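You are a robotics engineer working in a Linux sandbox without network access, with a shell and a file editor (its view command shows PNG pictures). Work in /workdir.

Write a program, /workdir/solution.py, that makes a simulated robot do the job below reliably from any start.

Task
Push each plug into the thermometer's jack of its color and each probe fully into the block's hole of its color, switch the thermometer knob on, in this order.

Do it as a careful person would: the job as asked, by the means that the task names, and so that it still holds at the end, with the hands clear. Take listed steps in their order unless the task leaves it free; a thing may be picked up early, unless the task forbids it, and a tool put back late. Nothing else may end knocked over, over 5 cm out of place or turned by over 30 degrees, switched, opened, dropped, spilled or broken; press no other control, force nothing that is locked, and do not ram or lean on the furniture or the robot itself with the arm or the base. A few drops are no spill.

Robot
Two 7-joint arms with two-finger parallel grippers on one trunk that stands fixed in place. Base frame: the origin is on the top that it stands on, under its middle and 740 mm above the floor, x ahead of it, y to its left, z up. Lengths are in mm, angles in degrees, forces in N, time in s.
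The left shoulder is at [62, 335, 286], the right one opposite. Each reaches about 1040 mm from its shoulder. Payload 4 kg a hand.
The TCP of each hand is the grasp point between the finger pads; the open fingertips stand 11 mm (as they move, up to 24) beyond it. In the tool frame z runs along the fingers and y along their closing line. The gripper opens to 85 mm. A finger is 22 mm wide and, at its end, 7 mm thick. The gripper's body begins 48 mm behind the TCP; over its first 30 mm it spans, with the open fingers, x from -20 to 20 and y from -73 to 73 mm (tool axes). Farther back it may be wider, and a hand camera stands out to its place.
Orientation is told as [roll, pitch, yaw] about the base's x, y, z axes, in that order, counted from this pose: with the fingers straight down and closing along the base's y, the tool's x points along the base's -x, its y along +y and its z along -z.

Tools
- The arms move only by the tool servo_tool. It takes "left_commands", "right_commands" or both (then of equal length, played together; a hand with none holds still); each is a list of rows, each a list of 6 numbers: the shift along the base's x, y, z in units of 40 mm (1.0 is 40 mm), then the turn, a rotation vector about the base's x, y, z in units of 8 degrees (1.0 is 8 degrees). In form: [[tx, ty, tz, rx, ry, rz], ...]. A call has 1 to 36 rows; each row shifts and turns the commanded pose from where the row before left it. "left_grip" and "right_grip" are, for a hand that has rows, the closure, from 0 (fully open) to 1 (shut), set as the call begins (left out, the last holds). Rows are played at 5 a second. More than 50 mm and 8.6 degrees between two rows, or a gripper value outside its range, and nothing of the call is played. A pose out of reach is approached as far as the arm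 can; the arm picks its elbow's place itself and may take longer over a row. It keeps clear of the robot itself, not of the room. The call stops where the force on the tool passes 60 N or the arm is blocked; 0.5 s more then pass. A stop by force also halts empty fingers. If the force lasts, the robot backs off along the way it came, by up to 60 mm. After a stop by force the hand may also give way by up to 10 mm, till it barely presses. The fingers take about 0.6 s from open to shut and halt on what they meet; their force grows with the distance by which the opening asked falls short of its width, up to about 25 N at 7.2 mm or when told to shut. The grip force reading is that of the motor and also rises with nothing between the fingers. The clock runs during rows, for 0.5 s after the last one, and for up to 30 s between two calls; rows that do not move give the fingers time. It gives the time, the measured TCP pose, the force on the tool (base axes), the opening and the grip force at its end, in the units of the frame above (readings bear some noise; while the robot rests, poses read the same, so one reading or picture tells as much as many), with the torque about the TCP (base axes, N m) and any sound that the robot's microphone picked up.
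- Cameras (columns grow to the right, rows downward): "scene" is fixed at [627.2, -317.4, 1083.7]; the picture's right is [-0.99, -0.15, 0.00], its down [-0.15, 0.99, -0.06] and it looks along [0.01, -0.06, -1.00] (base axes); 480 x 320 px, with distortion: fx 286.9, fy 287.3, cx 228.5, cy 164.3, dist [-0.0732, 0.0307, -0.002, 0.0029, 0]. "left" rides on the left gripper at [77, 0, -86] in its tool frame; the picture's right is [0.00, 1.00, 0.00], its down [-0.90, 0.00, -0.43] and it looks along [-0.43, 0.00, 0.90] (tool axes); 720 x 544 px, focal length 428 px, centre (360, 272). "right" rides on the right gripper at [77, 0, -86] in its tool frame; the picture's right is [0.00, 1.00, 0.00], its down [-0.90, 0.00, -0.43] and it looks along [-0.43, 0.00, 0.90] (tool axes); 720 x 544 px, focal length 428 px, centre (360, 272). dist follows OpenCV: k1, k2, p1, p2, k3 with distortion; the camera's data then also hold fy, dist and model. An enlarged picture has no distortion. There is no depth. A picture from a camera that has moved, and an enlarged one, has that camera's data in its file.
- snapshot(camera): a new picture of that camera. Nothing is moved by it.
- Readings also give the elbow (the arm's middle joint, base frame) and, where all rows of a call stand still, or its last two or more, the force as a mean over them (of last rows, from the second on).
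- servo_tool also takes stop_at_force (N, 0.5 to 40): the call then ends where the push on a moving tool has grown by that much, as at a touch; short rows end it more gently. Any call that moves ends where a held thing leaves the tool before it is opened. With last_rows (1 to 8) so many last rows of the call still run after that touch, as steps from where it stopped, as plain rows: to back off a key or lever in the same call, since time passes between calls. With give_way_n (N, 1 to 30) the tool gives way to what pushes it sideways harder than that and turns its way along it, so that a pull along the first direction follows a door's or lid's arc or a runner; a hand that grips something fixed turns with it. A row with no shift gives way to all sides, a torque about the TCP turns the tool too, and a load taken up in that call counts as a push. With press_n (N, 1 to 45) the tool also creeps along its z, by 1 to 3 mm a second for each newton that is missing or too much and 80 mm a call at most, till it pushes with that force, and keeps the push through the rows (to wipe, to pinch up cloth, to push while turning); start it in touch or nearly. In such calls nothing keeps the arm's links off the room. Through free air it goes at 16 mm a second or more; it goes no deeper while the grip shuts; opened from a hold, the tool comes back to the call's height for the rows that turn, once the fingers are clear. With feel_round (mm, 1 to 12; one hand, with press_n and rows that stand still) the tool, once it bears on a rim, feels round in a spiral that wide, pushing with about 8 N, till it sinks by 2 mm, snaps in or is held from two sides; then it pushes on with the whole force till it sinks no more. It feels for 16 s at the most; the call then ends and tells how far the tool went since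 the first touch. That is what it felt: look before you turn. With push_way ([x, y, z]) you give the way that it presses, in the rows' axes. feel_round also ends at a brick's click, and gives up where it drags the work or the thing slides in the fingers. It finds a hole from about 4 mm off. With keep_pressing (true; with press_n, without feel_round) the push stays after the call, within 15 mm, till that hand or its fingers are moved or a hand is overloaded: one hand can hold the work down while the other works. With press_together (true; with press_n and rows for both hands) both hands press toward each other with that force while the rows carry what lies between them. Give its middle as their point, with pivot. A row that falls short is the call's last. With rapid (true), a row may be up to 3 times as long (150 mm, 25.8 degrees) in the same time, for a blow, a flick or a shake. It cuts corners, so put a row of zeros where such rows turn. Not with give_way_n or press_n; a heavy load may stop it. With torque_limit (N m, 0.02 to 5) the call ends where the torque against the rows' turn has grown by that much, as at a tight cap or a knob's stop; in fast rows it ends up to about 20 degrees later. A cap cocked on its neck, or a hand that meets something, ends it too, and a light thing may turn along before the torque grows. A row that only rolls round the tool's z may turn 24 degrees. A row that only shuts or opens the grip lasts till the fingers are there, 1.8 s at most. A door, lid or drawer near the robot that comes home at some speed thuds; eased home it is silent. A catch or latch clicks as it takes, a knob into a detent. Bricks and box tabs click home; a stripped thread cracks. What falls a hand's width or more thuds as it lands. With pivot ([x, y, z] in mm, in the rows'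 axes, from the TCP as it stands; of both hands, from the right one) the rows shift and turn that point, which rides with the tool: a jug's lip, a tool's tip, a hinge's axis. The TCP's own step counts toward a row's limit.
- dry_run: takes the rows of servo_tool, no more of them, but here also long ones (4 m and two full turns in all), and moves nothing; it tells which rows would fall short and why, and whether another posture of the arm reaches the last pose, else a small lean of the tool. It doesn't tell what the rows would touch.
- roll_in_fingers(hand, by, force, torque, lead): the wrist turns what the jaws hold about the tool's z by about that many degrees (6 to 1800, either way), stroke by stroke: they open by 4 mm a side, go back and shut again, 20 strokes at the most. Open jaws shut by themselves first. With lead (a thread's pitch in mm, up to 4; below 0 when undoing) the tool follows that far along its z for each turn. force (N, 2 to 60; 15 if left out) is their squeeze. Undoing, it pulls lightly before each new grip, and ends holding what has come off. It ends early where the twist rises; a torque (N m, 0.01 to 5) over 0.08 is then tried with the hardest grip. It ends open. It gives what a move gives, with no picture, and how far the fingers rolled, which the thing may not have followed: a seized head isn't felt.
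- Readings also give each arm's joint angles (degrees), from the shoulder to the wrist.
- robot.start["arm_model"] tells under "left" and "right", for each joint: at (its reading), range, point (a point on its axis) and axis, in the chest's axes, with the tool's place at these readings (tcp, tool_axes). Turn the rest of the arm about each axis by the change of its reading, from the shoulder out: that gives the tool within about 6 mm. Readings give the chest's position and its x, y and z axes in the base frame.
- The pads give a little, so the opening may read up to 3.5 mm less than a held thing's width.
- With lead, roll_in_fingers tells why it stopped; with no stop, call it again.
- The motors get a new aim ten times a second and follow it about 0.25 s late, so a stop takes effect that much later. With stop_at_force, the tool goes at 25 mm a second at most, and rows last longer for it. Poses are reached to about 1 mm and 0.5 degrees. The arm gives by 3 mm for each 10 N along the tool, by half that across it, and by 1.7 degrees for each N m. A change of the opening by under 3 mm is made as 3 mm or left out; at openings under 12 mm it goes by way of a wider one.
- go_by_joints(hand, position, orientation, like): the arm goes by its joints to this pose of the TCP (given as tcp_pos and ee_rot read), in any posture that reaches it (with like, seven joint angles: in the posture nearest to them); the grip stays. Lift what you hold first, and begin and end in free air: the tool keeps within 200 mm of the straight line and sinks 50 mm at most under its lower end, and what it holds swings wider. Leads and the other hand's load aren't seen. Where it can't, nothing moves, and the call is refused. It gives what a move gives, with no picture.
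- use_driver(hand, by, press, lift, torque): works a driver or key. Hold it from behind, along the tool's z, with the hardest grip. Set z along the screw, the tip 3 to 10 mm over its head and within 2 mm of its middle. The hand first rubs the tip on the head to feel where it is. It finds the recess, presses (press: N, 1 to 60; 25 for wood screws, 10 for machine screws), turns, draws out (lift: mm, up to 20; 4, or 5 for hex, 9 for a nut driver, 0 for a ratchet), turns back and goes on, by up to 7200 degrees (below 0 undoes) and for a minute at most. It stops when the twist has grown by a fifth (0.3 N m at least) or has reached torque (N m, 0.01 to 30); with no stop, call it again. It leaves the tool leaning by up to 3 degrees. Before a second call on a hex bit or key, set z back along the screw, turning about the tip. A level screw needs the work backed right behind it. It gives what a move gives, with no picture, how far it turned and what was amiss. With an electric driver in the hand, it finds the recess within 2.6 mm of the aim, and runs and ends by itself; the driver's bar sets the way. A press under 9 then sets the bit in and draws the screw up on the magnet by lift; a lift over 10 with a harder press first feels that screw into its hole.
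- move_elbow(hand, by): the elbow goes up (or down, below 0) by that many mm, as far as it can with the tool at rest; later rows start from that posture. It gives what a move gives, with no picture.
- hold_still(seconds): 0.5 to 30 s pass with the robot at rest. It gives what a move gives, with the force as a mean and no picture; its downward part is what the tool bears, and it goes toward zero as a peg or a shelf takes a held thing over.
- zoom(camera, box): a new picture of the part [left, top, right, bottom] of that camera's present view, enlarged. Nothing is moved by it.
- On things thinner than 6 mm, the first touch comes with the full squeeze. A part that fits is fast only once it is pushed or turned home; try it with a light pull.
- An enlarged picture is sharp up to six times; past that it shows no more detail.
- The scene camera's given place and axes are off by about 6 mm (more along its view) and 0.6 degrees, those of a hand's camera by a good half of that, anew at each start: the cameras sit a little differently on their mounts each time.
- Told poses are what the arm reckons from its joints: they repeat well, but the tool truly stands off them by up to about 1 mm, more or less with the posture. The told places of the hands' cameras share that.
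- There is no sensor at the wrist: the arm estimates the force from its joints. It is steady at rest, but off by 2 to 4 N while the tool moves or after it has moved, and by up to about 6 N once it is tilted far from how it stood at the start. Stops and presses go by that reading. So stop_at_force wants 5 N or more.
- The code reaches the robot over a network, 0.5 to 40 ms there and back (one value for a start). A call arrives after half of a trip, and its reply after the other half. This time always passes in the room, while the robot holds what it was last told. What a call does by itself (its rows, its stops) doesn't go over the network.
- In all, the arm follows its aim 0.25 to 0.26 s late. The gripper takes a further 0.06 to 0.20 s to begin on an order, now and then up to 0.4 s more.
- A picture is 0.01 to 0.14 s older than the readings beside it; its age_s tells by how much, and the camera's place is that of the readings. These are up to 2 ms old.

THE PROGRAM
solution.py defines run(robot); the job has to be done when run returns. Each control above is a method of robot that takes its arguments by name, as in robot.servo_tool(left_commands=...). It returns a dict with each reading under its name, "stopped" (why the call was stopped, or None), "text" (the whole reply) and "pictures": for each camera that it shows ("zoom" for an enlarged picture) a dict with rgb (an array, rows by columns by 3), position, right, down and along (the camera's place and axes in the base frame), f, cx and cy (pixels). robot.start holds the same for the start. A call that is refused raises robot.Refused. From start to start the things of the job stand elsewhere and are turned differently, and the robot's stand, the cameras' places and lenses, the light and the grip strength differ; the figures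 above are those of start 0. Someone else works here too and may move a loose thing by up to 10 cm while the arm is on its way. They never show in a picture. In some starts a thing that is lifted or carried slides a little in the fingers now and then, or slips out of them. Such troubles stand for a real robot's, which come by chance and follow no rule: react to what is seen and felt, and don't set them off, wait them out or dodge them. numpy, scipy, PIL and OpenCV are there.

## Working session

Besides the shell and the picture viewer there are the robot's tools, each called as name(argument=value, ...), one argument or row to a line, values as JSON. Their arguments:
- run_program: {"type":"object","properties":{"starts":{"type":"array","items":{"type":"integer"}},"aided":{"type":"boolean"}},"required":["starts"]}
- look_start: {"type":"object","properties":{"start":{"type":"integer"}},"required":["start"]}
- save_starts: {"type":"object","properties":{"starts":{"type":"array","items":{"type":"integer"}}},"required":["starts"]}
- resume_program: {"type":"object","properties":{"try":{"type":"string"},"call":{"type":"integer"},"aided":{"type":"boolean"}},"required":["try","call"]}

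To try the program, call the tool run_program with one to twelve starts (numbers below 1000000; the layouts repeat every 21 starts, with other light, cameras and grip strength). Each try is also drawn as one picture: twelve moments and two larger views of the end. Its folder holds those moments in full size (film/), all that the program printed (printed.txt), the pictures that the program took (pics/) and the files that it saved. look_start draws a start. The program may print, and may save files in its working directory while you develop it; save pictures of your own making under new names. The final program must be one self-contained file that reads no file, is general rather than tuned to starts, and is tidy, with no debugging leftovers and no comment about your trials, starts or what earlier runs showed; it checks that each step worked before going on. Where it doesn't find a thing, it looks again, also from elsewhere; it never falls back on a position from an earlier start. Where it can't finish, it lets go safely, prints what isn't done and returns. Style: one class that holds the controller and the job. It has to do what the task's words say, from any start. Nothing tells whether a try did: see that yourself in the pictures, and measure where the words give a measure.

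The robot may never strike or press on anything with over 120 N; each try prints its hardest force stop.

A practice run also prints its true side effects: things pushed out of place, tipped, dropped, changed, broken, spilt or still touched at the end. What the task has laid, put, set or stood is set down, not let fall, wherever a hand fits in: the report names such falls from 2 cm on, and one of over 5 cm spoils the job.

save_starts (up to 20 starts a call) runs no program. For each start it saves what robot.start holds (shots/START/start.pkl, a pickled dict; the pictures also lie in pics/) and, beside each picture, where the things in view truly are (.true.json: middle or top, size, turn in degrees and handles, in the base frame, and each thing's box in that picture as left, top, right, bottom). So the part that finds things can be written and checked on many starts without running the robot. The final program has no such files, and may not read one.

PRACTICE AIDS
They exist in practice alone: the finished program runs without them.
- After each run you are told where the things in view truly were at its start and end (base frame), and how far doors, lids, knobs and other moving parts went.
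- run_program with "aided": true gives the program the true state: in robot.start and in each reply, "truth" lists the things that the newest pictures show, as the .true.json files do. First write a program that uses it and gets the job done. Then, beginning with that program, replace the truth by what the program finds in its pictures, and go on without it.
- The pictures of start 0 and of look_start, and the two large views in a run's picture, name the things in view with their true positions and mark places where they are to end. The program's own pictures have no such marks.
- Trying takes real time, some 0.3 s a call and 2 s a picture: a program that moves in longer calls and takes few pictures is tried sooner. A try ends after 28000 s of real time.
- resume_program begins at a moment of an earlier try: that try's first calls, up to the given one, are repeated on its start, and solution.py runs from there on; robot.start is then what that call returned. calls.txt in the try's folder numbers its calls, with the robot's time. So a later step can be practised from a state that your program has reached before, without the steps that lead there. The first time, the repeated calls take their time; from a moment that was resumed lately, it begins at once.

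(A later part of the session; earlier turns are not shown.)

```bash
cd /workdir && cat src/d_move.py
```

```text
    # ------------------------------------------------------------------ reach and clearance

    def posture(self, pose, spare=0.0):
        """Joint angles for a pose with the forearm unrolled; None near a limit or singularity."""
        tcp, axes = pose
        line = tcp - self.hand * axes[:, 2] - self.shoulder
        reach = np.linalg.norm(line)
        if not 300 < reach < self.upper + self.fore - 9 - spare:
            return None
        at_shoulder, at_wrist = (np.degrees(np.arccos((a * a + reach ** 2 - b * b) / (2 * a * reach)))
                                 for a, b in ((self.upper, self.fore), (self.fore, self.upper)))
        bend = self.angle_between(line, axes[:, 2]) - at_wrist
        if not -40 < bend < 112 - spare / 2:
            return None
        hinge = self.unit(np.cross(line, axes[:, 2]))
        arm = self.turn(hinge, -at_shoulder) @ line / reach
        roll = np.degrees(np.arctan2(axes[:, 0] @ hinge, -axes[:, 1] @ hinge))
        if abs(roll) > 160 - spare or arm[2] < -0.2:
            return None
        swing = self.bearing(arm)
        twist = np.degrees(np.arctan2(hinge @ np.cross(self.heading(swing + 90), arm),
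                                      hinge @ self.heading(swing + 90)))
        return np.array([swing, self.angle_between(arm, UP), twist, at_shoulder + at_wrist, 0, bend, roll])

    def strain(self, pose):
        """A cost for poses close to the shoulder, or with the wrist straight or rolled far."""
        joints = self.posture(pose)
        return 1.5 * max(0, joints[3] - 108) + 0.5 * max(0, 10 - joints[5]) + max(0, -100 - joints[6])

    def hand_balls(self, opening):
        """Balls (x, y, z, radius in the tool frame) that cover the fingers, and the rest."""
        tip, half = self.finger_reach(opening), opening / 2
        fingers = [(x, side * (half + 3.5), tip - z, 4.5)
                   for x, side, z in product((-7, 0, 7), (-1, 1), (4, 12, 20, 28))]
        body = [(0, side * y, z, radius) for side in (-1, 1) for y, z, radius in (
            (half + 9, tip - 32, 12), (half + 17, tip - 54, 14), (half / 2 + 38, -55, 15),
            (52, -74, 17), (24, -68, 21), (0, -68, 21))]
        body += [(x, y, z, 6) for x, y, z in product((75, 93), (-9, 9), (-106, -84))]
        body += [(58, y, -148, 26) for y in (-26, 0, 26)]
        body += [(-42, y, z, 15) for y, z in product((-10, 10), (-97, -120))]
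        body += [(0, 0, -z, 46) for z in range(125, 330, 40)]
        return np.array(fingers, float), np.array(body, float)

    def rod_distance(self, points, part):
        """How far points are from a part's surface."""
        size = self.PARTS[part.kind]
        offset = points - part.centre
        along = offset @ part.axis
        return np.min([np.linalg.norm(offset - np.clip(along, low, high)[:, None] * part.axis, axis=1) - radius
                       for low, high, radius in ((3 - size.half, size.half, size.radius),
                                                 (-size.half - size.pin, size.half + 10, 2.2))], 0)

    def clearance(self, pose, balls, table=True):
        """The least gap between balls on the tool and the table, wall, racks and seated parts."""
        points = pose[0] + balls[:, :3] @ pose[1].T
        gaps = [points[:, 2] if table else np.full(len(points), np.inf)]
        if self.table:
            inward = (points - self.table.front) @ self.table.inward
            gaps.append(self.TABLE_DEPTH - inward)
            # Nothing is known of the room beside the table, so the arm does not stretch out there.
            gaps.append(np.maximum(inward + 110, 850 - np.linalg.norm((points - self.shoulder)[:, :2], axis=1)))
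        boxes = [(self.on_rack(rack, 0, (rack.back - rack.front) / 2), rack.yaw, self.RACK_HALF,
                  (rack.back + rack.front) / 2, rack.top) for rack in self.racks.values()]
        if "plug" in self.racks:
            meter = self.racks["plug"]
            boxes.append((self.on_rack(meter, *self.KNOB_PLACE), meter.yaw, 8, 15, self.KNOB_TOP))
        for centre, yaw, length, width, top in boxes:
            local = np.abs((points - centre) @ self.turn(UP, yaw)) - (length, width, 0)
            local[:, 2] = points[:, 2] - top
            gaps.append(np.linalg.norm(np.maximum(local, 0), axis=1) + np.minimum(local.max(1), 0))
        gaps += [self.rod_distance(points, self.seated_part(*name)) for name in self.seated]
        return float((np.min(gaps, 0) - balls[:, 3]).min())

    @staticmethod
    def between(start, end, about, step, turn=7.5):
        """Poses from after `start` up to `end` that carry the tool's point `about` straight."""
        first, last = (tcp + axes @ about for tcp, axes in (start, end))
        spin = Rotation.from_matrix(end[1] @ start[1].T).as_rotvec(degrees=True)
        length = np.linalg.norm(last - first) + np.radians(np.linalg.norm(spin)) * np.linalg.norm(about)
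        count = int(max(1, np.ceil(length / step), np.ceil(np.linalg.norm(spin) / turn)))
        shares = np.arange(1, count + 1) / count
        turned = Rotation.from_rotvec(np.outer(shares, spin), degrees=True).as_matrix() @ start[1]
        return [(first + share * (last - first) - axes @ about, axes) for share, axes in zip(shares, turned)]

    def drawn_in(self, poses, about, centre, limit):
        """The poses, shifted level so that the tool's point `about` strays no farther from
        `centre` than `limit`, or than it is in the first or last of them."""
        offsets = [tcp + axes @ about - centre for tcp, axes in poses]
        limit = max(limit, np.linalg.norm(offsets[0]), np.linalg.norm(offsets[-1]))
        excess = [np.linalg.norm(offset[:2]) - np.sqrt(max(limit ** 2 - offset[2] ** 2, 0)) for offset in offsets]
        return [(tcp - max(over, 0) * self.unit(offset * (1, 1, 0)), axes)
                for (tcp, axes), offset, over in zip(poses, offsets, excess)]

    def raised(self, pose, level, draw, ease):
        """A pose lifted to `level`, drawn toward the shoulder and eased toward an unbent wrist."""
        tcp, axes = pose
        lift, outward = max(level - tcp[2], 0), self.unit((tcp - self.shoulder) * (1, 1, 0))
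        easy = self.unit(outward / 2 - UP)
        tilt = self.turn(self.unit(np.cross(axes[:, 2], easy)),
                         ease * min(lift / 80, 1) * self.angle_between(axes[:, 2], easy))
        return tcp + lift * UP - outward * min(draw, lift / 2), tilt @ axes

    def route(self, goal, height):
        """Poses that lead to the goal at `height` or as much above it as needed; None if none."""
        start, balls = (self.tcp, self.axes), np.vstack(self.hand_balls(self.opening))
        if self.held:
            size = self.PARTS[self.held.kind]
            rod = self.held.centre + np.outer(np.linspace(2 - size.half - size.pin, size.half, 9), self.held.axis)
            balls = np.vstack([balls, np.c_[rod, np.full(9, 3.0)]])
        margin = min(8.0, self.clearance(start, balls) - 1.5, self.clearance(goal, balls) - 1.5)
        middle = (start[0] + goal[0]) / 2
        outward = self.unit((middle - self.shoulder) * (1, 1, 0))
        upright = (self.shoulder * (1, 1, 0) + outward * min(540, (middle - self.shoulder) @ outward)
                   + middle[2] * UP, self.leaning(outward, UP, 0))
        for ease, via, rise, draw in product((0, 0.4, 0.8), ([], [upright]), (0, 30, 70, 120, 180), (0, 60)):
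            level = max(height, min(start[0][2], goal[0][2])) + rise
            stops = [start] + [self.raised(pose, level, draw, ease) for pose in [start] + via + [goal]] + [goal]
            poses = [start] + [pose for a, b in zip(stops, stops[1:]) if a[0] is not b[0]
                               for pose in self.between(a, b, np.zeros(3), 22 if self.held else 36)]
            poses = self.drawn_in(poses, -self.hand * UP, self.shoulder, self.upper + self.fore - 25)
            if self.held and (self.held.colour, "plug") in self.seated:
                poses = self.drawn_in(poses, self.held.centre + 30 * self.held.axis,
                                      self.socket(self.racks["plug"], self.held.colour) + 40 * UP, self.SLACK_REACH)
            poses = [pose for a, b in zip(poses, poses[1:]) for pose in self.between(a, b, np.zeros(3), 45, 8)]
            joints = [self.posture(pose) for pose in poses]
            wound = np.sum(self.wrap(np.diff([self.bearing(axes[:, 1]) for _, axes in poses])))
            if (all(q is not None for q in joints[6:] + joints[-1:]) and not (self.held and abs(wound) > 240)
                    and np.all(np.abs(np.diff([q[6] for q in joints if q is not None])) < 60)
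                    and all(self.clearance(pose, balls) >= margin for pose in poses)):
                return poses
        return None

    # ------------------------------------------------------------------ motion

    def read(self, reply):
        self.tcp = np.array(reply["right_tcp_pos"], float)
        self.axes = (Rotation.from_euler("xyz", reply["right_ee_rot"], degrees=True).as_matrix()
                     @ np.diag([-1.0, 1.0, -1.0]))
        self.opening, self.joints = reply["right_grip_width"], reply["right_joint angles"]
        self.force = np.array(reply["right_force"], float)
        return reply

    def play(self, poses, rest=0, **options):
        """Leads the tool through poses, then rests for some rows. Returns the last reply."""
        rows, (tcp, axes) = [], (self.tcp, self.axes)
        for pose in poses:
            spin = Rotation.from_matrix(pose[1] @ axes.T).as_rotvec(degrees=True)
            rows.append([*((pose[0] - tcp) / 40).tolist(), *(spin / 8).tolist()])
            tcp, axes = pose
        rows += [[0.0] * 6] * rest
        for first in range(0, len(rows), 36):
            reply = self.read(self.robot.servo_tool(right_commands=rows[first:first + 36], **options))
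            self.heard |= {sound for sound in ("snap", "pop") if sound in reply["text"]}
            if reply["stopped"]:
                break
        return reply

    def move(self, pose, step=20.0, about=(0.0, 0.0, 0.0), **options):
        return self.play(self.between((self.tcp, self.axes), pose, np.array(about), step), **options)

    def shift(self, offset, step=20.0, **options):
        return self.move((self.tcp + offset, self.axes), step, **options)

    def settle(self, pose, about):
        """Moves to a pose and trims what the arm misses sideways at the tool's point `about`."""
        self.move(pose, about=about, rest=1)
        for _ in range(2):
            miss = (pose[0] + pose[1] @ about - self.tcp - self.axes @ about) * (1, 1, 0)
            if np.linalg.norm(miss) < 0.8:
                break
            self.shift(miss, rest=1)

    def open_to(self, width):
        return self.play([], rest=3, right_grip=float(np.clip(1 - width / 85, 0, 1)))

    def ease_off(self):
        """Takes back a press, which otherwise outlasts its call."""
        self.play([], rest=6, press_n=4, push_way=[0, 0, -1])

    def lower(self, depth, early, step=3.0):
        """Lowers the hand till it touches something. True if it did.

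        The force reading can jump as the arm sets off, so a touch in the first `early` mm
        only counts when it comes again.
        """
        top = self.tcp[2]
        for _ in range(3):
            touched = self.shift((top - depth - self.tcp[2]) * UP, step, stop_at_force=6)["stopped"]
            if not touched or top - self.tcp[2] > early:
                break
        return bool(touched)

    def travel(self, goal, height=0.0):
        """Goes to a pose by a clear route."""
        for _ in range(5):
            poses = self.route(goal, height)
            if poses:
                stopped = self.play(poses, rest=1)["stopped"] or ""
                self.check_hold()
                if np.linalg.norm(self.tcp - goal[0]) < 5 and np.trace(self.axes.T @ goal[1]) > 2.997:
                    return
                # A tug of the cord reads as if the part had left the fingers.
                if "left the tool" in stopped:
                    continue
            elif self.held:
                break
            self.unwind(self.tcp * (1, 1, 0) + max(self.tcp[2], 190) * UP, self.axes)
        raise self.Setback("the hand does not get where it is sent")

    def unwind(self, tcp, axes):
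        """Lifts the hand and takes it to a pose, or near it, with the arm in its usual posture."""
        self.shift(max(0, 190 - self.tcp[2]) * UP)
        angles = Rotation.from_matrix(axes @ np.diag([-1.0, 1.0, -1.0])).as_euler("xyz", degrees=True)
        for draw in (0, 60, 120):
            place = tcp + draw * self.unit((self.shoulder - tcp) * (1, 1, 0))
            joints = self.posture((place, axes))
            if joints is None:
                continue
            for like in (joints.tolist(), self.joints):
                with suppress(self.robot.Refused):
                    self.read(self.robot.go_by_joints(hand="right", position=place.tolist(),
                                                      orientation=angles.tolist(), like=like))
                    return

    def go_home(self):
        """Takes the empty hand up and back over the table's edge, with the elbow overhead."""
        outward = self.unit((self.racks["plug"].centre - self.shoulder) * (1, 1, 0))
        home = self.shoulder + 390 * outward + 50 * UP, self.leaning(outward, UP, 0)
        with suppress(self.Setback):
            self.travel(home, self.safe_height())
        if np.abs(self.posture(home) - self.joints).max() > 60:
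            self.unwind(*home)

    def check_hold(self):
        if self.held and self.opening < 0.6 * self.held_width:
            raise self.Setback("it slipped from the fingers")

    # ------------------------------------------------------------------ looking about

    def look(self):
        return self.view_of(self.robot.snapshot(camera="right")["pictures"]["right"])

    def look_closely(self, view, point):
        """An enlarged picture of a point of the tool frame, which an ordinary view helps to aim."""
        x, y = self.project(view, view.tool[0] + view.tool[1] @ point).round().astype(int).tolist()
        y = min(y, view.shade.shape[0] - 45)
        return self.view_of(self.robot.zoom(camera="right", box=[x - 60, y - 45, x + 60, y + 45])["pictures"]["zoom"])

    def safe_height(self):
        """How high the empty hand travels to pass over the cords of what is seated."""
        return max([120.0] + [self.RACKS[kind].top + 150 for _, kind in self.seated])

    def look_at(self, target, distance, tilt=12.0, swing=0.0):
        """Takes a picture of a place from about that distance, tilt and swing round it."""
        home = self.table.yaw - 90 if self.table else self.bearing(self.shoulder - target)
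        balls = np.vstack(self.hand_balls(self.opening))
        choices = product((0, 40, 90, 160), (0, -12, 12, 24), (0, -25, 25, -50, 50, -75))
        for farther, steeper, aside in sorted(choices, key=lambda c: c[0] / 3 + abs(c[1]) + abs(c[2]) / 3):
            side, slant = self.heading(home + swing + aside), np.radians(tilt + steeper)
            axes = self.leaning(UP, side, 74.5 - tilt - steeper)
            camera = target + (distance + farther) * (UP * np.cos(slant) + side * np.sin(slant))
            pose = camera - axes @ self.CAMERA, axes
            if (self.posture(pose, 10) is not None and self.clearance(pose, balls) > 30
                    and self.route(pose, self.safe_height())):
                self.travel(pose, self.safe_height())
                return self.look()
        raise self.Setback("no place to look from")

    def update_racks(self, view):
        """Measures anew the racks that the view shows, and returns their kinds."""
        seen = set()
        for kind, rack in self.racks.items():
            for half in (10, 130):
                found = self.find_rack(view, kind, rack.centre, half, rack)
                found = found and self.refine_rack(view, found)
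                if found:
                    self.racks[kind] = found
                    seen.add(kind)
                    break
        return seen

    def survey(self):
        """Finds the thermometer, the block and the table, and calibrates the hand camera."""
        for direction in (5, -20, 30, 5):
            target = (self.shoulder + 520 * self.heading(direction)) * (1, 1, 0)
            view = self.look_at(target, 520, 10 if direction else 25)
            racks = {kind: self.find_rack(view, kind, target, 320) for kind in self.RACKS}
            table = all(racks.values()) and self.find_table(view, racks["plug"])
            if table:
                break
        else:
            raise self.Setback("the thermometer and the block are not to be seen")
        self.racks, self.table = racks, table
        views, sightings = [view], [(view, rack) for rack in racks.values()]
        for distance, tilt, swing in ((300, 15, 0), (300, 8, 45), (280, 25, -60), (240, 42, 0)):
            views.append(self.look_at(sum(rack.centre for rack in self.racks.values()) / 2, distance, tilt, swing))
            sightings += [(views[-1], self.racks[kind]) for kind in self.update_racks(views[-1])]
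        mount, error = self.calibrate(sightings)
        if error > 1.2:
            raise self.Setback("the pictures of the sockets do not agree")
        self.mount = mount
        for view in views:
            view.origin, view.axes = self.mounted(view, mount)
        self.update_racks(views[1])
        self.table = self.find_table(views[0], self.racks["plug"]) or self.table

    def note_parts(self, view, colours):
        """Remembers where the view shows loose parts, and returns the names of those."""
        found = {}
        for colour in colours:
            for part in reversed(self.find_parts(view, colour)):
                found[colour, part.kind] = part
        self.loose.update(found)
        return set(found)

    def table_point(self, along, inward):
        """A point of the table, measured along it from the thermometer and in from its edge."""
        middle = (self.racks["plug"].centre - self.table.front) @ self.table.along
        return self.table.front + (middle + along) * self.table.along + inward * self.table.inward

    def sweep(self, wanted, looks=1):
        """Looks over the table, part by part, till all the wanted parts have been seen."""
        self.loose, self.overview = {}, []
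        if self.joints[1] < -20:
            self.go_home()
        for along, inward, distance, tilt, swing in ((-90, 190, 460, 8, 0), (230, 180, 430, 15, -30),
                                                     (0, 230, 380, 0, 0), (-200, 200, 380, 15, 40),
                                                     (380, 220, 400, 20, -45), (0, 80, 380, 25, 0)):
            view = self.look_at(self.table_point(along, inward), distance, tilt, swing)
            self.update_racks(view)
            self.note_parts(view, self.COLOURS)
            self.overview.append(view)
            if set(wanted) <= set(self.loose) and len(self.overview) >= looks:
                break
```

```bash
cd /workdir && sed -n 1,400p src/e_job.py
```

```text
    # ------------------------------------------------------------------ gripping

    def grip(self, part, lean, twist, slide, roll=0):
        """A grip from above, with the pads' lowest corner just clear of what the part lies on.

        The hand leans toward the cord, is twisted about the vertical and rolled about the part.
        It grips at `slide` from the middle of the body, which may be out on the pin. Twisted by
        a right angle, it grips the body's two ends above the pin, which needs no room beside it;
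        `slide` then sets it off sideways.
        """
        size = self.PARTS[part.kind]
        side = self.unit(UP - part.axis * part.axis[2])
        along = self.turn(side, twist) @ part.axis
        axes = self.leaning(along, self.turn(along, roll) @ side, lean)
        if abs(twist) == 90:
            square, width, leeway, opening = twist, 2 * size.half, 7.0, 2 * size.half + 14
            spot, point = part.centre, np.array([slide, 0, self.finger_reach(width) + 0.55 * size.radius])
        else:
            square, width, leeway = 180 * round(twist / 180), 2 * size.radius if slide > -size.half - 8 else 4.0, 1.2
            skew = np.radians(abs(twist - square))
            opening = width / np.cos(skew) + 20 * np.tan(skew) + (7 if roll else 11)
            cos, sin = np.cos(np.radians(lean)), np.sin(np.radians(lean))
            x = np.clip(lean / 6, -6, 6) if abs(lean) < 50 else np.sign(lean) * 7.5
            depth = size.radius - 0.7 - (opening / 2 + 6) * np.tan(np.radians(abs(roll)))
            spot, point = part.centre + slide * part.axis, np.array([x, 0, 24 + (11 * abs(sin) - x * sin - depth) / cos])
        return Record(lean=lean, twist=twist, square=square, slide=slide, roll=roll, point=point, width=width,
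                      leeway=leeway, opening=opening, spot=spot, pose=(spot - axes @ point, axes))

    def in_tool(self, part, pose):
        return Record(colour=part.colour, kind=part.kind, centre=(part.centre - pose[0]) @ pose[1],
                      axis=part.axis @ pose[1])

    def in_room(self, part, pose):
        return Record(colour=part.colour, kind=part.kind, centre=pose[0] + pose[1] @ part.centre,
                      axis=pose[1] @ part.axis)

    def grip_risk(self, part, grip, views, spare=3):
        """What the fingers would meet besides the part: other parts, and cords in the views."""
        fingers, body = self.hand_balls(grip.opening)
        above = grip.pose[0] + 55 * UP, grip.pose[1]
        if self.posture(grip.pose, 2 * spare) is None or self.posture(above, 2 * spare) is None:
            return None
        grip.room = min(self.clearance(grip.pose, body) - 1,
                        self.clearance((grip.pose[0] + spare * UP, grip.pose[1]), fingers, False) + 2)
        if grip.room < spare:
            return None
        closing = grip.pose[1][:, 1]
        ground = (grip.spot - 3 * UP + np.linspace(-1, 1, 25)[:, None, None] * closing * (grip.opening / 2 + 8)
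                  + np.linspace(-9, 9, 9)[None, :, None] * np.cross(closing, UP))
        risk = self.strain(grip.pose) + sum(25 for miss in self.missed if np.linalg.norm(grip.spot - miss) < 5)
        risk += sum(10 * max(0, 4 - self.rod_distance(ground.reshape(-1, 3), other).min())
                    for name, other in self.loose.items() if name != (part.colour, part.kind))
        for view in views:
            beside = self.outside(view.origin, self.unit(ground - view.origin).reshape(-1, 3), part) > 2
            risk += 250 / len(views) * sum(np.mean(self.sample(view, mask, ground).ravel() * (beside | (name != part.colour)))
                                           for name, mask in view.masks.items())
        return risk

    def swings_free(self, part, grip):
        """Whether a part keeps off the racks as the closing fingers of a twisted grip turn it."""
        size = self.PARTS[part.kind]
        line = part.centre + np.outer(np.linspace(-size.half - size.pin, size.half + 14, 12), part.axis)
        balls = np.c_[line - grip.spot, np.full(12, 5.0)]
        gaps = [self.clearance((grip.spot, self.turn(UP, share * (grip.twist - grip.square))), balls, False)
                for share in (0, 0.5, 1)]
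        return min(gaps) > min(gaps[0], 0) - 4

    def choose_grip(self, part, view, final):
        """The best grip for seating a part (`final`) or for merely moving it; None if none."""
        if final:
            slides = (6, 3) if part.kind == "plug" else (7, 0, 12, -7)
            options = [(abs(lean - 33) * 0.8 + abs(twist) * 0.7 + abs(slide - slides[0]) * 0.6, lean, twist, slide)
                       for lean, twist, slide in product((33, 28, 38, 23), (0, -10, 10, -20, 20), slides)]
        else:
            slides = (0, 6, -6) if part.kind == "plug" else (0, -9, 9, -35, -48, -62)
            options = [(abs(lean) * 0.15 + abs(twist) * 0.6 + abs(slide) * 0.4 + abs(roll) * 2 + flip / 20,
                        lean, twist + flip, slide, roll)
                       for lean, twist, slide, flip, roll in product(
                           (0, -20, 20, -35, 35, -45, -55, 50), (0, -15, 15, -28, 28, -40, 40, -50, 50),
                           slides, (0, 180), (0, -12, 12))
                       if not roll or abs(twist) < 20 and slide > -10]
            options += [(55 + abs(lean) * 0.2 + abs(slide), lean, twist, slide, 0)
                        for lean, twist, slide in product((0, -7, 7, -15, 15, -25, 25), (-90, 90), (0, -6, 6))]
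        best = None
        for cost, *option in sorted(options):
            if best and cost >= best.cost:
                break
            grip = self.grip(part, *option)
            risk = self.grip_risk(part, grip, [view])
            if risk is not None and (best is None or cost + risk < best.cost) and self.swings_free(part, grip):
                best, grip.cost = grip, cost + risk
        return best

    def examine(self, part, view):
        """Fits a part that is raised or partly hidden, with two more looks. None if it is not there."""
        views = [view] + [self.look_at(part.centre, 250, 22, swing) for swing in (-50, 50)]
        flipped = Record(**{**vars(part), "axis": -part.axis})
        found = min((self.fit_anyhow(views, guess) for guess in (part, flipped)), key=lambda fit: fit.misfit)
        return found if found.missing < 0.3 else None

    def inspect(self, name):
        """A close look at a loose part where it was last seen; it is sought if it has gone."""
        for _ in range(2):
            if name not in self.loose:
                self.sweep([name])
            if name in self.loose:
                view = self.look_at(self.loose[name].centre, 250, 8)
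                self.update_racks(view)
                if name in self.note_parts(view, self.COLOURS):
                    return self.loose[name], view
                del self.loose[name]
        self.sweep([name], 3)
        doubtful = [(part.misfit, index, part) for index, view in enumerate(self.overview)
                    for part in self.find_parts(view, name[0], 1.5) if part.kind == name[1]]
        for _, index, guess in sorted(doubtful, key=lambda entry: entry[0])[:3]:
            part = self.examine(guess, self.overview[index])
            if part:
                self.loose[name] = part
                return part, self.look_at(part.centre, 250, 8)
        raise self.Setback("it is not to be seen")

    def hover(self, part, view, grip):
        """Goes over a part and checks its place from there. Returns the part as it then appears."""
        self.open_to(max(grip.opening, 45))
        self.travel((grip.pose[0] + 55 * UP, grip.pose[1]), self.safe_height())
        found = self.fit_anyhow([view, self.look()], part)
        if found.missing > 0.45:
            raise self.Setback("it no longer lies where it was seen")
        return found

    def pick(self, part, grip):
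        """Grips a part from just above it and lifts it."""
        self.open_to(grip.opening)
        self.settle((grip.pose[0] + 16 * UP, grip.pose[1]), grip.point)
        if self.lower(19, 8):
            self.shift(0.7 * UP)
        self.play([], rest=4, right_grip=1.0)
        if not grip.width - 2 < self.opening < grip.width + grip.leeway:
            self.missed.append(grip.spot)
            self.open_to(grip.opening)
            self.shift(-55 * self.axes[:, 2])
            raise self.Setback("the fingers did not close on it alone")
        straight = self.grip(part, grip.lean, grip.square, grip.slide, grip.roll)
        self.held = self.in_tool(part, (straight.pose[0] + self.tcp - grip.pose[0], straight.pose[1]))
        self.held.centre[1], self.held_width = 0.0, grip.width
        self.source, self.upward = part, self.axes[2]
        self.loose.pop((part.colour, part.kind), None)
        self.shift(45 * UP, 12)
        self.check_hold()

    def take(self, name, for_seating):
        """Finds a part and picks it up. Returns whether the grip serves for seating it,
        or None where it cannot be gripped."""
        part, view = self.inspect(name)
        for chance in range(3):
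            final = for_seating and self.choose_grip(part, view, True)
            grip = final or self.choose_grip(part, view, False)
            if grip is None:
                part = not chance and self.examine(part, view)
                if part:
                    continue
                return None
            seen, part = part, self.hover(part, view, grip)
            grip = self.grip(part, grip.lean, grip.twist, grip.slide, grip.roll)
            if np.linalg.norm(part.centre - seen.centre) < 6 and self.grip_risk(part, grip, [], 0) is not None:
                self.pick(part, grip)
                return bool(final)
        raise self.Setback("it lies otherwise than it seemed")

    def laying(self, part):
        """The grip in which the hand lays what it holds as `part`, leaning as it did to take it."""
        side = self.unit(np.cross(self.held.axis, self.upward))
        axes = (np.stack([part.axis, np.cross(part.axis, UP), UP], 1)
                @ np.stack([self.held.axis, side, np.cross(side, self.held.axis)]))
        return Record(pose=(part.centre - axes @ self.held.centre, axes), opening=self.held_width + 14,
                      spot=part.centre + (20 * UP - self.held.centre) @ self.held.axis * part.axis)

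    def lying(self, point, axis):
        """The held part as it would lie on the table at a point."""
        return Record(colour=self.held.colour, kind=self.held.kind, axis=axis,
                      centre=point * (1, 1, 0) + self.PARTS[self.held.kind].radius * UP)

    def spots_in_front(self):
        """Places before the thermometer for an end of a loose lead, each with its cost."""
        source = self.source.centre + 60 * self.source.axis
        cord = self.bearing(source - self.table_point(0, 60))
        for along, inward, yaw in product(range(-200, 181, 20), range(50, 111, 10), range(-15, 196, 15)):
            part = self.lying(self.table_point(along, inward), self.heading(self.table.yaw + yaw))
            yield (0.5 * abs(self.wrap(self.table.yaw + yaw - cord)) + 0.12 * np.linalg.norm(part.centre - source)
                   + max(0, 50 - np.linalg.norm(part.centre - self.source.centre))), part

    def spots_around(self):
        """Places for a plugged lead's probe, on its own side, from which its cord runs straight
        to its plug; each with its cost."""
        meter = self.racks["plug"]
        jack = self.socket(meter, self.held.colour)
        side = 1 if self.held.colour in self.from_right else -1
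        for direction, distance, skew in product(range(-195, 16, 5), range(250, 129, -20), (0, -25, 25, -50, 50)):
            way = self.heading(meter.yaw + direction)
            part = self.lying(jack + distance * way, self.turn(UP, skew) @ -way)
            if self.span[0] < (part.centre - self.table.front) @ self.table.along < self.span[1]:
                yield (0.2 * abs(220 - distance) + 0.5 * abs(skew) + 150 * max(0, 0.3 - side * way @ self.table.along)
                       + 150 * max(0, 0.35 + way @ self.table.inward)), part

    def raise_cord(self, axes):
        """Holds a probe high over its plug, so that its cord comes off whatever it lies on."""
        jack = self.socket(self.racks["plug"], self.held.colour) + 40 * UP
        toward = self.unit((self.shoulder - jack) * (1, 1, 0))
        for slant, turned in product(np.radians((12, 25, 40)), (axes, self.axes)):
            end = jack + self.SLACK_REACH * (np.cos(slant) * UP + np.sin(slant) * toward)
            pose = end - turned @ (self.held.centre + 30 * self.held.axis), turned
            if self.posture(pose, 10) is not None and self.route(pose, self.CARRY_HEIGHT["probe"]):
                return self.travel(pose, self.CARRY_HEIGHT["probe"])

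    def lay_down(self):
        """Lays the held part on a free spot of the table, where it can be gripped for seating."""
        size, height = self.PARTS[self.held.kind], self.CARRY_HEIGHT[self.held.kind]
        plugged = (self.held.colour, "plug") in self.seated
        spots = [(400, 0, self.source)]
        for cost, part in self.spots_around() if plugged else self.spots_in_front():
            line = part.centre + np.outer(np.linspace(-size.half - size.pin, size.half + 35, 12), part.axis)
            inward = (line - self.table.front) @ self.table.inward
            edge = min(inward.min() + size.pin / 3, inward[int(size.pin / 14):].min())
            if edge > 25 and not any(self.within(rack, line, 22).any() for rack in self.racks.values()):
                crowd = sum(max(0, 35 - self.rod_distance(line, other).min()) for other in self.loose.values())
                spots.append((cost + 2 * crowd + max(0, 55 - edge), len(spots), part))
        best = None
        for cost, _, part in sorted(spots):
            if best and cost >= best[0]:
                break
            laying = self.laying(part)
            risks = [self.grip_risk(part, laying, self.overview)]
            if risks[0] is None:
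                continue
            for angle in (-20, 0, 20):
                turned = Record(**{**vars(part), "axis": self.turn(UP, angle) @ part.axis})
                grip = self.grip(turned, 28, 0, 6)
                risk = self.grip_risk(turned, grip, self.overview)
                risks.append(500 if risk is None else risk + 6 * max(0, 12 - grip.room))
            cost, above = cost + np.mean(risks), (laying.pose[0] + 30 * UP, laying.pose[1])
            if (best is None or cost < best[0]) and self.route(above, height):
                best = cost, part, above
        if best is None:
            raise self.Setback("there is no free spot to lay it down")
        _, part, above = best
        if plugged:
            self.raise_cord(above[1])
        self.travel(above, height)
        self.let_go(part)

    def let_go(self, part):
        """Lowers the held part on to the table, to lie as `part`, and draws the hand away."""
        height = self.in_room(self.held, (self.tcp, self.axes)).centre[2] - part.centre[2]
        self.lower(height + 6, height - 8)
        self.loose[part.colour, part.kind], self.held = part, None
        self.open_to(self.held_width + 14)
        self.shift(-30 * self.axes[:, 2] + 45 * UP)

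    def tow(self, name):
        """Draws a lead whose one end is out of reach toward the robot by its other end."""
        other = name[0], "plug" if name[1] == "probe" else "probe"
        if other in self.seated or self.take(other, False) is None:
            raise self.Setback("there is no way to grip it")
        self.lay_down()
        self.loose.pop(name, None)

    # ------------------------------------------------------------------ seating

    def tip(self, part):
        size = self.PARTS[part.kind]
        return part.centre - (size.half + size.pin) * part.axis

    def tip_height(self, hole):
        return (self.tcp + self.axes @ self.tip(self.held))[2] - hole[2]

    def upright(self, point, back, held=None):
        """The pose that stands the held part upright, tip at a point, with the hand toward `back`."""
        held = held or self.held
        side = self.unit(np.cross((0, 1, 0), held.axis))
        axes = np.stack([UP, back, np.cross(UP, back)], 1) @ np.stack([held.axis, side, np.cross(held.axis, side)])
        return point - axes @ self.tip(held), axes

    def approach_side(self, hole, slant):
        """The level direction, as near to `slant` from the front as may be, from which the hand
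        comes to a socket."""
        balls = np.vstack(self.hand_balls(2 * self.PARTS[self.held.kind].radius + 12))
        options = []
        for swing in range(-40, 61, 5):
            back = self.heading(self.racks[self.held.kind].yaw - 90 + swing)
            poses = [self.upright(hole + offset, back) for offset in
                     (-self.PARTS[self.held.kind].pin * UP, 30 * UP, 60 * UP + 60 * back)]
            gap = self.clearance((poses[0][0] + 2 * UP, poses[0][1]), balls)
            if gap > -3 and all(self.posture(pose, 10) is not None for pose in poses):
                options.append((abs(swing - slant) + 12 * max(0, 3 - gap), swing, back))
        if not options:
            raise self.Setback("the hand cannot come to its socket")
        return min(options)[2]

    def touch_top(self, hole, back, sides):
        """Feels for the rack's top beside a hole, and corrects the held part's place by it.

        What a picture leaves open is the distance, so the part is shifted along the line of sight.
        """
        heights = []
        for side in sides:
            self.move(self.upright(hole + 11 * UP + 6.5 * side * np.cross(UP, back), back), about=self.tip(self.held))
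            unloaded = self.force[2]
            if not self.lower(26, 5, self.FEELING_STEP[self.held.kind]):
                raise self.Setback("its tip does not meet the socket")
            heights.append(self.tip_height(hole) + 0.15 * (self.force[2] - unloaded))
            self.shift(5 * UP)
        sight = self.unit(self.tip(self.held) - self.CAMERA)
        self.held.centre = self.held.centre - sight * min(heights) / (self.axes @ sight)[2]

    def brush(self, hole, back, radius):
        """Pushes cords away from a hole with the held part's tip, in a spiral just over the top."""
        tcp, axes = self.upright(hole + 0.8 * UP, back)
        self.settle((tcp, axes), self.tip(self.held))
        turns = np.linspace(0, 3, 46)
        spiral = np.minimum(turns / 2, 1)[:, None] * radius * self.heading(self.bearing(back) + 360 * turns)
        self.play([(tcp + offset, axes) for offset in spiral])
        self.shift(15 * UP)

    def approach(self, slant):
        """Brings the held part upright before its socket, and measures the rack from there."""
        colour, kind = self.held.colour, self.held.kind
        for farther in (0, 50):
            hole = self.socket(self.racks[kind], colour)
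            back = self.approach_side(hole, slant)
            poses = [self.upright(hole + (55 + farther / 2) * UP + distance * back, back)
                     for distance in range((90 if kind == "plug" else 145) + farther, 40, -15)]
            self.travel(next((pose for pose in poses if self.posture(pose, 10) is not None), poses[-1]),
                        self.CARRY_HEIGHT[kind])
            view = self.look()
            if kind in self.update_racks(view):
                break
        return view

    def aim(self, brushing):
        """Brings the held part's tip over its socket. Returns the socket, the hand's side and a view.

        A cord falls away from the hand. One that is not held aside in the gap between the racks
        would fall across its own hole, unless the hand comes at a slant that turns its arch
        outward. Other cords are brushed off if `brushing`, a radius, says so or one shows there.
        """
        name = colour, kind = self.held.colour, self.held.kind
        slant = -35 if kind == "plug" and colour in self.from_right else 0
        first = self.approach(slant)
        if kind == "probe" and (colour in self.from_right or self.pulls[name]):
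            slant = -40 * self.arch_side(first)
            first = self.approach(slant)
        hole, brushed = self.socket(self.racks[kind], colour), 0
        for chance in range(5, -1, -1):
            back = self.approach_side(hole, slant)
            offset = 7 * np.cross(UP, back) + 5 * back if kind == "probe" else -4 * back
            self.travel(self.upright(hole + 24 * UP + offset, back), self.tcp[2])
            second = self.look()
            seen = self.find_hole(second, colour, hole, 7 if kind == "plug" else 3)
            hole = hole if seen is None else seen
            before, part = self.tip(self.held), self.fit_held(first, second, hole)
            if part.misfit > 250:
                raise self.Setback("it does not sit well in the fingers")
            self.held = self.in_tool(part, second.tool)
            if chance and np.linalg.norm(np.cross(self.tip(self.held) - before, self.held.axis)) > 5:
                continue
            if not brushing and brushed < 2 and self.cord_near(second, colour, hole, 8.5):
                brushing = 12 if kind == "plug" else 14 + 8 * brushed
            self.touch_top(hole, back, (1, -1) if brushing else (-1,))
            if not (brushing and chance):
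                break
            self.brush(hole, back, brushing)
            brushing, brushed = 0, brushed + 1
        return hole, back, second

    def sight_point(self, hole, back, view):
        """Checks a held probe's point against its hole, close up, and corrects its tilt in the pads."""
        self.settle(self.upright(hole + 3.5 * UP - 5.8 * np.cross(UP, back), back), self.tip(self.held))
        view = self.look_closely(view, self.tip(self.held))
        part = self.in_room(self.held, view.tool)
        step, seen = self.find_point(view, part), self.find_hole(view, part.colour, hole, 2.4)
        if step is not None:
            part.axis = self.unit(part.centre - self.tip(part) - step - (0 if seen is None else hole - seen))
            self.held = self.in_tool(part, view.tool)

    def enter(self, hole, back, view):
        """Lowers the held part's tip into the hole. True if it went in."""
        kind = self.held.kind
        inside = -3.5 if kind == "plug" else -6.5
        for _ in range(3):
            if kind == "probe":
                self.sight_point(hole, back, view)
            self.settle(self.upright(hole + 4 * UP, back), self.tip(self.held))
            height = self.tip_height(hole)
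            if not self.lower(height + 9, height - 3, self.FEELING_STEP[kind]) or self.tip_height(hole) < inside:
                return True
            if kind == "plug":
                rim = self.tcp[2]
                self.play([], rest=3, press_n=10, feel_round=4, push_way=[0, 0, -1])
                self.check_hold()
                return self.tip_height(hole) < inside and rim - self.tcp[2] > 2.5
```

```bash
cd /workdir && sed -n '401,$p' src/e_job.py
```

```text
            self.shift((3.5 - self.tip_height(hole)) * UP)
        return False

    def press_home(self, hole, force, unloaded):
        """Presses the held part down, yielding to side forces, and rocks it while it sticks."""
        pin, share = self.PARTS[self.held.kind].pin, 1.0 if self.held.kind == "plug" else 0.5
        if self.tip_height(hole) > 12 - pin:
            self.shift(-(self.tip_height(hole) + pin - 6) * UP, 4, stop_at_force=12)
        ahead = self.unit(self.axes[:, 2] * (1, 1, 0))
        tilts = [share * (pitch * np.cross(UP, ahead) + roll * ahead) for pitch, roll in self.ROCKING]
        rocked = np.zeros(3)
        for _ in range(16):
            spin = Rotation.from_rotvec(tilts[0] - rocked, degrees=True).as_matrix()
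            give = np.clip((self.force - unloaded) * (0.4, 0.4, 0), -1.5, 1.5)
            pose, rocked, height = (hole + spin @ (self.tcp - hole) + give, spin @ self.axes), tilts[0], self.tcp[2]
            self.play(self.between((self.tcp, self.axes), pose, np.zeros(3), 2, 1.5), rest=5,
                      press_n=force + unloaded[2], push_way=[0, 0, -1])
            self.check_hold()
            snapped = "snap" in self.heard
            if self.force[2] - unloaded[2] < 0.7 * force or snapped and height - self.tcp[2] > 2:
                continue
            if snapped or len(tilts) == 1 or self.tip_height(hole) < -pin - 4:
                break
            tilts.pop(0)
        self.ease_off()

    def push_on_end(self, name, force):
        """Presses on a part's rear end with the fingertips on either side of its cord, and returns
        how far it then stands proud. Unlike a grip, this leaves it free to line up with its socket.
        """
        (colour, kind), corner = name, np.array([-11.0, 0.0, 24.0])
        size = self.PARTS[kind]
        for again in (False, True):
            end = self.socket(self.racks[kind], colour) + size.felt * UP
            for lean, swing in product((10, 14, 18, 26), (10, 0, 20, -10, 30)):
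                back = self.heading(self.racks[kind].yaw - 90 + swing)
                axes = self.leaning(UP, back, lean)
                if self.posture((end + 5 * UP - axes @ corner, axes), 10) is not None:
                    break
            self.open_to(2 * size.radius + 13)
            self.travel((end + 40 * back + 22 * UP - axes @ corner, axes), self.tcp[2])
            view = self.look()
            measured, seen = kind in self.update_racks(view), self.standing_out(view, colour, kind)
            if again or measured and seen is not None:
                break
            if self.find_hole(self.look_down_on(name), colour, self.socket(self.racks[kind], colour), 3) is not None:
                self.seated.remove(name)
                raise self.Setback("it did not stay in its socket")
        end, gap = self.socket(self.racks[kind], colour) + size.felt * UP, max(seen or 0, 2) + 6
        tcp = end + gap * UP - 5 * back - axes @ corner
        self.move((tcp + 35 * back, axes), right_grip=1 - (1.3 * size.radius + 1.4) / 85)
        self.settle((tcp, axes), corner)
        out = None
        if self.lower(gap + 10, 2):
            self.play([], rest=12, press_n=force, push_way=[0, 0, -1])
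            self.ease_off()
            out = (self.tcp + self.axes @ corner - end)[2] if self.opening < 2 * size.radius - 0.7 else None
        if out is None:
            self.open_to(2 * size.radius + 5)
        self.shift(5 * UP)
        self.shift(-45 * self.axes[:, 2] + 10 * UP)
        self.open_to(2 * size.radius + 13)
        return out

    def comes_home(self, name, force):
        """Pushes a part that stands in its socket, harder the second time. True once it is fully in."""
        for force in (force, 30):
            out = self.push_on_end(name, force)
            if out is not None and out < 1.4:
                self.proud.discard(name)
                return True
        self.proud.add(name)
        return False

    def leave(self):
        """Lets go of the part in its socket and pushes on its end. True if it is then fully in."""
        name, self.held = (self.held.colour, self.held.kind), None
        self.seated.add(name)
        self.open_to(self.held_width + 13)
        self.shift(10 * UP)
        self.shift(-45 * self.axes[:, 2])
        return self.comes_home(name, 10 if "snap" in self.heard else 20)

    def grip_again(self, held):
        """Grips a part that stands proud in its socket as it was `held`. False if that fails."""
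        name, size = (held.colour, held.kind), self.PARTS[held.kind]
        self.look_down_on(name)
        hole = self.socket(self.racks[held.kind], held.colour)
        self.open_to(self.held_width + 13)
        for slant in (0, -20, 20):
            tcp, axes = self.upright(hole + (2.5 - size.pin) * UP, self.heading(self.racks[held.kind].yaw - 90 + slant), held)
            away = tcp + 10 * UP - 45 * axes[:, 2], axes
            if self.posture((tcp, axes), 10) is not None and self.route(away, self.tcp[2]):
                self.travel(away, self.tcp[2])
                self.settle((tcp, axes), held.centre)
                self.play([], rest=4, right_grip=1.0)
                if abs(self.opening - self.held_width) < 1.6:
                    self.held = held
                    self.seated.remove(name)
                    return True
                self.open_to(self.held_width + 13)
                self.move(away)
        return False

    def draw_out(self, unloaded):
        """Lifts the held part off its socket. False if the rack comes along.

        A socket holds harder than its rack weighs, but a part slides in it while it is twisted
        to and fro.
        """
        rack = self.racks[self.held.kind]
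        hole = self.socket(rack, self.held.colour)
        self.ease_off()
        tip, axes = self.tcp + self.axes @ self.tip(self.held), self.axes
        toward_front = np.copysign(1, self.wrap(rack.yaw + 90 - self.bearing(axes[:, 2])))
        twists = [self.turn(UP, toward_front * angle) @ axes for angle in (5, 10, 15, 20, 15, 10, 5, 0) * 4]
        for rise in np.arange(0, -self.PARTS[self.held.kind].loose - self.tip_height(hole), 2.4):
            self.play([(tip + height * UP - turned @ self.tip(self.held), turned)
                       for height, turned in zip(np.linspace(rise, rise + 2.4, 32), twists)])
            self.check_hold()
        while self.tip_height(hole) < 25:
            low = self.tcp[2]
            self.shift((8 if self.tip_height(hole) < 0 else 28 - self.tip_height(hole)) * UP, 4)
            self.check_hold()
            laden = self.tip_height(hole) < 0 and self.force[2] < unloaded[2] - 4.5 and "pop" not in self.heard
            if laden or self.tcp[2] < low + 1:
                self.press_home(hole, 16, unloaded)
                return False
        return True

    def seat(self):
        """Stands the held part over its socket, pushes it home and lets go of it.

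        A part that stays proud is standing on a cord. It is drawn out and seated afresh.
        """
        name = colour, kind = self.held.colour, self.held.kind
        for brushing in (0, 0, 12, 12) if kind == "plug" else (0, 16, 22, 28):
            hole, back, view = self.aim(brushing)
            self.heard, unloaded, held = set(), self.force, self.held
            if self.enter(hole, back, view):
                self.press_home(hole, 16, unloaded)
                out = 0 if "snap" in self.heard else self.standing_out(self.look(), colour, kind)
                if out is not None and out < min(self.PARTS[kind].pin - 4, 40):
                    if self.leave() or self.pulls[name] == 4 or not self.grip_again(held):
                        return
                    self.pulls[name] += 1
            if not self.draw_out(unloaded):
                self.leave()
                return
            if self.pulls[name] == 2 and name in self.proud:
                self.proud.remove(name)
                break
        raise self.Setback("it does not go home")

    # ------------------------------------------------------------------ cords in the way

    def reach_down(self, pose):
        """Brings the hand straight down to a pose and grips there. False if it meets something."""
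        self.open_to(30)
        self.travel((pose[0] + 60 * UP, pose[1]), self.safe_height())
        self.settle((pose[0] + 22 * UP, pose[1]), self.PADS)
        if self.lower(22, 22):
            return False
        self.play([], rest=4, right_grip=1.0)
        return True

    def turn_part(self, name, turn):
        """Turns a seated part about its axis, which swings its cord round. The hand stands as
        upright as its reach allows."""
        rack = self.racks[name[1]]
        spot = self.socket(rack, name[0]) + (self.PARTS[name[1]].height - 10) * UP
        for lean, middle in product((90, 80, 70, 60), (0, -25, -50)):
            turned = [self.leaning(UP, self.heading(rack.yaw - 90 + middle + angle), lean)
                      for angle in np.linspace(-turn / 2, turn / 2, 16)]
            poses = [(spot - axes @ self.PADS, axes) for axes in turned]
            if all(self.posture((tcp + height * UP, axes), 4) is not None for tcp, axes in poses for height in (0, 60)):
                if self.reach_down(poses[0]):
                    self.play(poses)
                    self.open_to(30)
                return self.shift(-70 * self.axes[:, 2])

    def look_down_on(self, name):
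        """A view of a socket from above, in which its rack could be measured."""
        colour, kind = name
        self.open_to(85)
        for distance, tilt, swing in ((240, 0, 0), (300, 10, -40), (300, 10, 40), (420, 10, 0)):
            view = self.look_at(self.socket(self.racks[kind], colour), distance, tilt, swing)
            if kind in self.update_racks(view):
                return view
        raise self.Setback("its socket is not to be seen")

    def clear_socket(self, name):
        """Turns aside the seated parts whose cords arch over a socket."""
        colour, kind = name
        order = self.racks[kind].order
        for _ in range(2 if any(kind in part for part in self.seated) else 0):
            other = self.cord_near(self.look_down_on(name), colour, self.socket(self.racks[kind], colour), 12)
            if (other, kind) not in self.seated:
                return
            self.turn_part((other, kind), -80 if kind == "plug" or order.index(other) < order.index(colour) else 80)

    # ------------------------------------------------------------------ the leads

    def install(self, name):
        """Seats one part, after laying it down in a better place where that is needed."""
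        if name in self.seated:
            self.comes_home(name, 20)
            return
        with suppress(self.Setback):
            self.clear_socket(name)
        self.open_to(85)
        self.sweep([name])
        for _ in range(4):
            final = self.take(name, True)
            if final:
                return self.seat()
            if final is None:
                self.tow(name)
            else:
                self.lay_down()
        raise self.Setback("it does not come to lie well")

    def park(self, name):
        """Lays a plugged lead's probe in front, which takes its cord out from between the racks."""
        self.open_to(85)
        self.sweep([name], 2)
        if self.take(name, False) is not None:
            self.lay_down()

    def recover(self):
        """After a setback, lays down what the hand still holds."""
        if self.held and self.opening > 0.6 * self.held_width:
            try:
                self.lay_down()
            except self.troubles:
                self.lower(self.tcp[2], 5)
                self.open_to(45)
                self.shift(-30 * self.axes[:, 2] + 45 * UP)
        self.held = None

    def attempt(self, step, *name):
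        """Runs a step, a second time after a setback. True if it worked."""
        for _ in range(2):
            try:
                step(*name)
                return True
            except self.troubles as trouble:
                print(f"Setback in {step.__name__.replace('_', ' ')}", *(" ".join(part) for part in name), "-", trouble)
                self.recover()
        return False

    def check_row(self, kind):
        """Looks along a rack, and pushes once more on each part that does not seem to be home."""
        self.open_to(85)
        view = self.look_at(self.racks[kind].centre + 20 * UP, 230, 40)
        self.update_racks(view)
        seen = {name: self.standing_out(view, *name) for name in sorted(self.seated - self.proud) if kind in name}
        for name, out in seen.items():
            if out is None or out > 3:
                self.comes_home(name, 20)

    def install_all(self, kind, colours):
        """Seats the parts of a kind in turn. One that fails waits till the others are done."""
        names = [(colour, kind) for colour in colours]
        for _ in range(3):
            for name in names:
                if name not in self.seated:
                    self.attempt(self.install, name)
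            with suppress(*self.troubles):
                self.check_row(kind)
            if self.seated.issuperset(names):
                return
        raise self.Setback(f"not every {kind} could be seated")

    def lead_order(self):
        """The colours, side by side and from the thermometer outward, so that no cord is drawn
        over a plug that still lies on the table."""
        meter = self.racks["plug"]
        self.sweep([(colour, "plug") for colour in meter.order])
        known = [(thing.centre - self.table.front) @ self.table.along for thing in [*self.loose.values(), meter]]
        self.span = min(*known, known[-1] - 200) - 30, max(*known, known[-1] + 200) + 30
        along = {colour: (part.centre - meter.centre) @ self.table.along
                 for kind in ("probe", "plug") for (colour, other), part in self.loose.items() if other == kind}
        self.from_right = {colour for colour in meter.order if along.get(colour, np.inf) > 0}
        return sorted(meter.order, key=lambda colour: (colour in self.from_right, abs(along.get(colour, np.inf))))

    # ------------------------------------------------------------------ the knob

    def find_knob(self):
        """The knob's top, and how far it is turned from ON, by the white mark on its bar."""
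        meter = self.racks["plug"]
        view = self.look_at(self.on_rack(meter, *self.KNOB_PLACE), 230, 10)
        self.update_racks(view)
        meter = self.racks["plug"]
        top = self.on_rack(meter, *self.KNOB_PLACE) + (self.KNOB_TOP - meter.top) * UP
        centres = self.plane_grid(top, 3, 0.5).reshape(-1, 1, 3)
        best = (0.0,)
        for angle in range(-30, 121):
            along, across = self.heading(meter.yaw + angle), self.heading(meter.yaw + angle + 90)
            line = centres + np.outer(np.arange(3, 12.5), along)
            mark, left, right = (self.sample(view, view.shade, line + side * across) for side in (0, 3, -3))
            contrast = np.minimum(mark - np.maximum(left, right), 1.5).mean(1)
            best = max(best, (contrast.max(), angle, *centres[contrast.argmax(), 0]))
        if best[0] < 0.3:
            raise self.Setback("the knob's mark is not to be seen")
        return top, best[1]

    def switch_on(self):
        """Turns the knob by its bar till its mark points at ON."""
        for _ in range(4):
            self.open_to(85)
            top, angle = self.find_knob()
            if abs(angle) < 10:
                return
            for flip in (0, 180):
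                poses = [(top + 17 * UP, self.leaning(self.heading(self.racks["plug"].yaw + flip + now), UP, 0))
                         for now in (angle, -4)]
                if all(self.posture(pose, 10) is not None for pose in poses):
                    break
            if self.reach_down(poses[0]):
                self.play(self.between((self.tcp, self.axes), poses[1], np.zeros(3), 20, 4), torque_limit=0.5)
                self.open_to(30)
            self.shift(70 * UP)
        raise self.Setback("the knob does not turn to ON")

    # ------------------------------------------------------------------ the job

    def work(self):
        """Does the job's three steps, each only once the one before it is done."""
        if not self.attempt(self.survey):
            raise self.Setback("the work could not be surveyed")
        order = self.lead_order()
        self.install_all("plug", order)
        # Cords come off in the reverse order of their laying, or they end up linked. Those from the
        # left lie lowest between the racks, and have to come out before any other spans that gap.
        left, right = ([colour for colour in order if (colour in self.from_right) == side] for side in (False, True))
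        for colour in reversed(right):
            self.attempt(self.park, (colour, "probe"))
        self.install_all("probe", left[::-1] + right)
        # The cords have pulled on the plugs since, so those are checked once more.
        self.install_all("plug", order)
        self.switched_on = self.attempt(self.switch_on)

    def run(self):
        """Puts the left arm out of the way, works, withdraws and tells what is not done."""
        with suppress(self.robot.Refused):
            self.robot.go_by_joints(hand="left", position=[150, 20, 420], orientation=[0, 0, -30],
                                    like=[70, 0, 0, 100, 0, 80, 120])
        try:
            self.work()
        except self.troubles as trouble:
            print(f"Giving up: {trouble}.")
            self.recover()
        if self.racks:
            self.go_home()
        undone = [f"the {colour} {kind} is not fully in" for kind, colour in product(self.PARTS, self.COLOURS)
                  if (colour, kind) not in self.seated - self.proud]
        undone += [] if self.switched_on else ["the knob is not on"]
        print(f"Not done: {'; '.join(undone)}." if undone else "All plugs and probes are in, and the knob is on.")


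def run(robot):
    ThermometerJob(robot).run()
```

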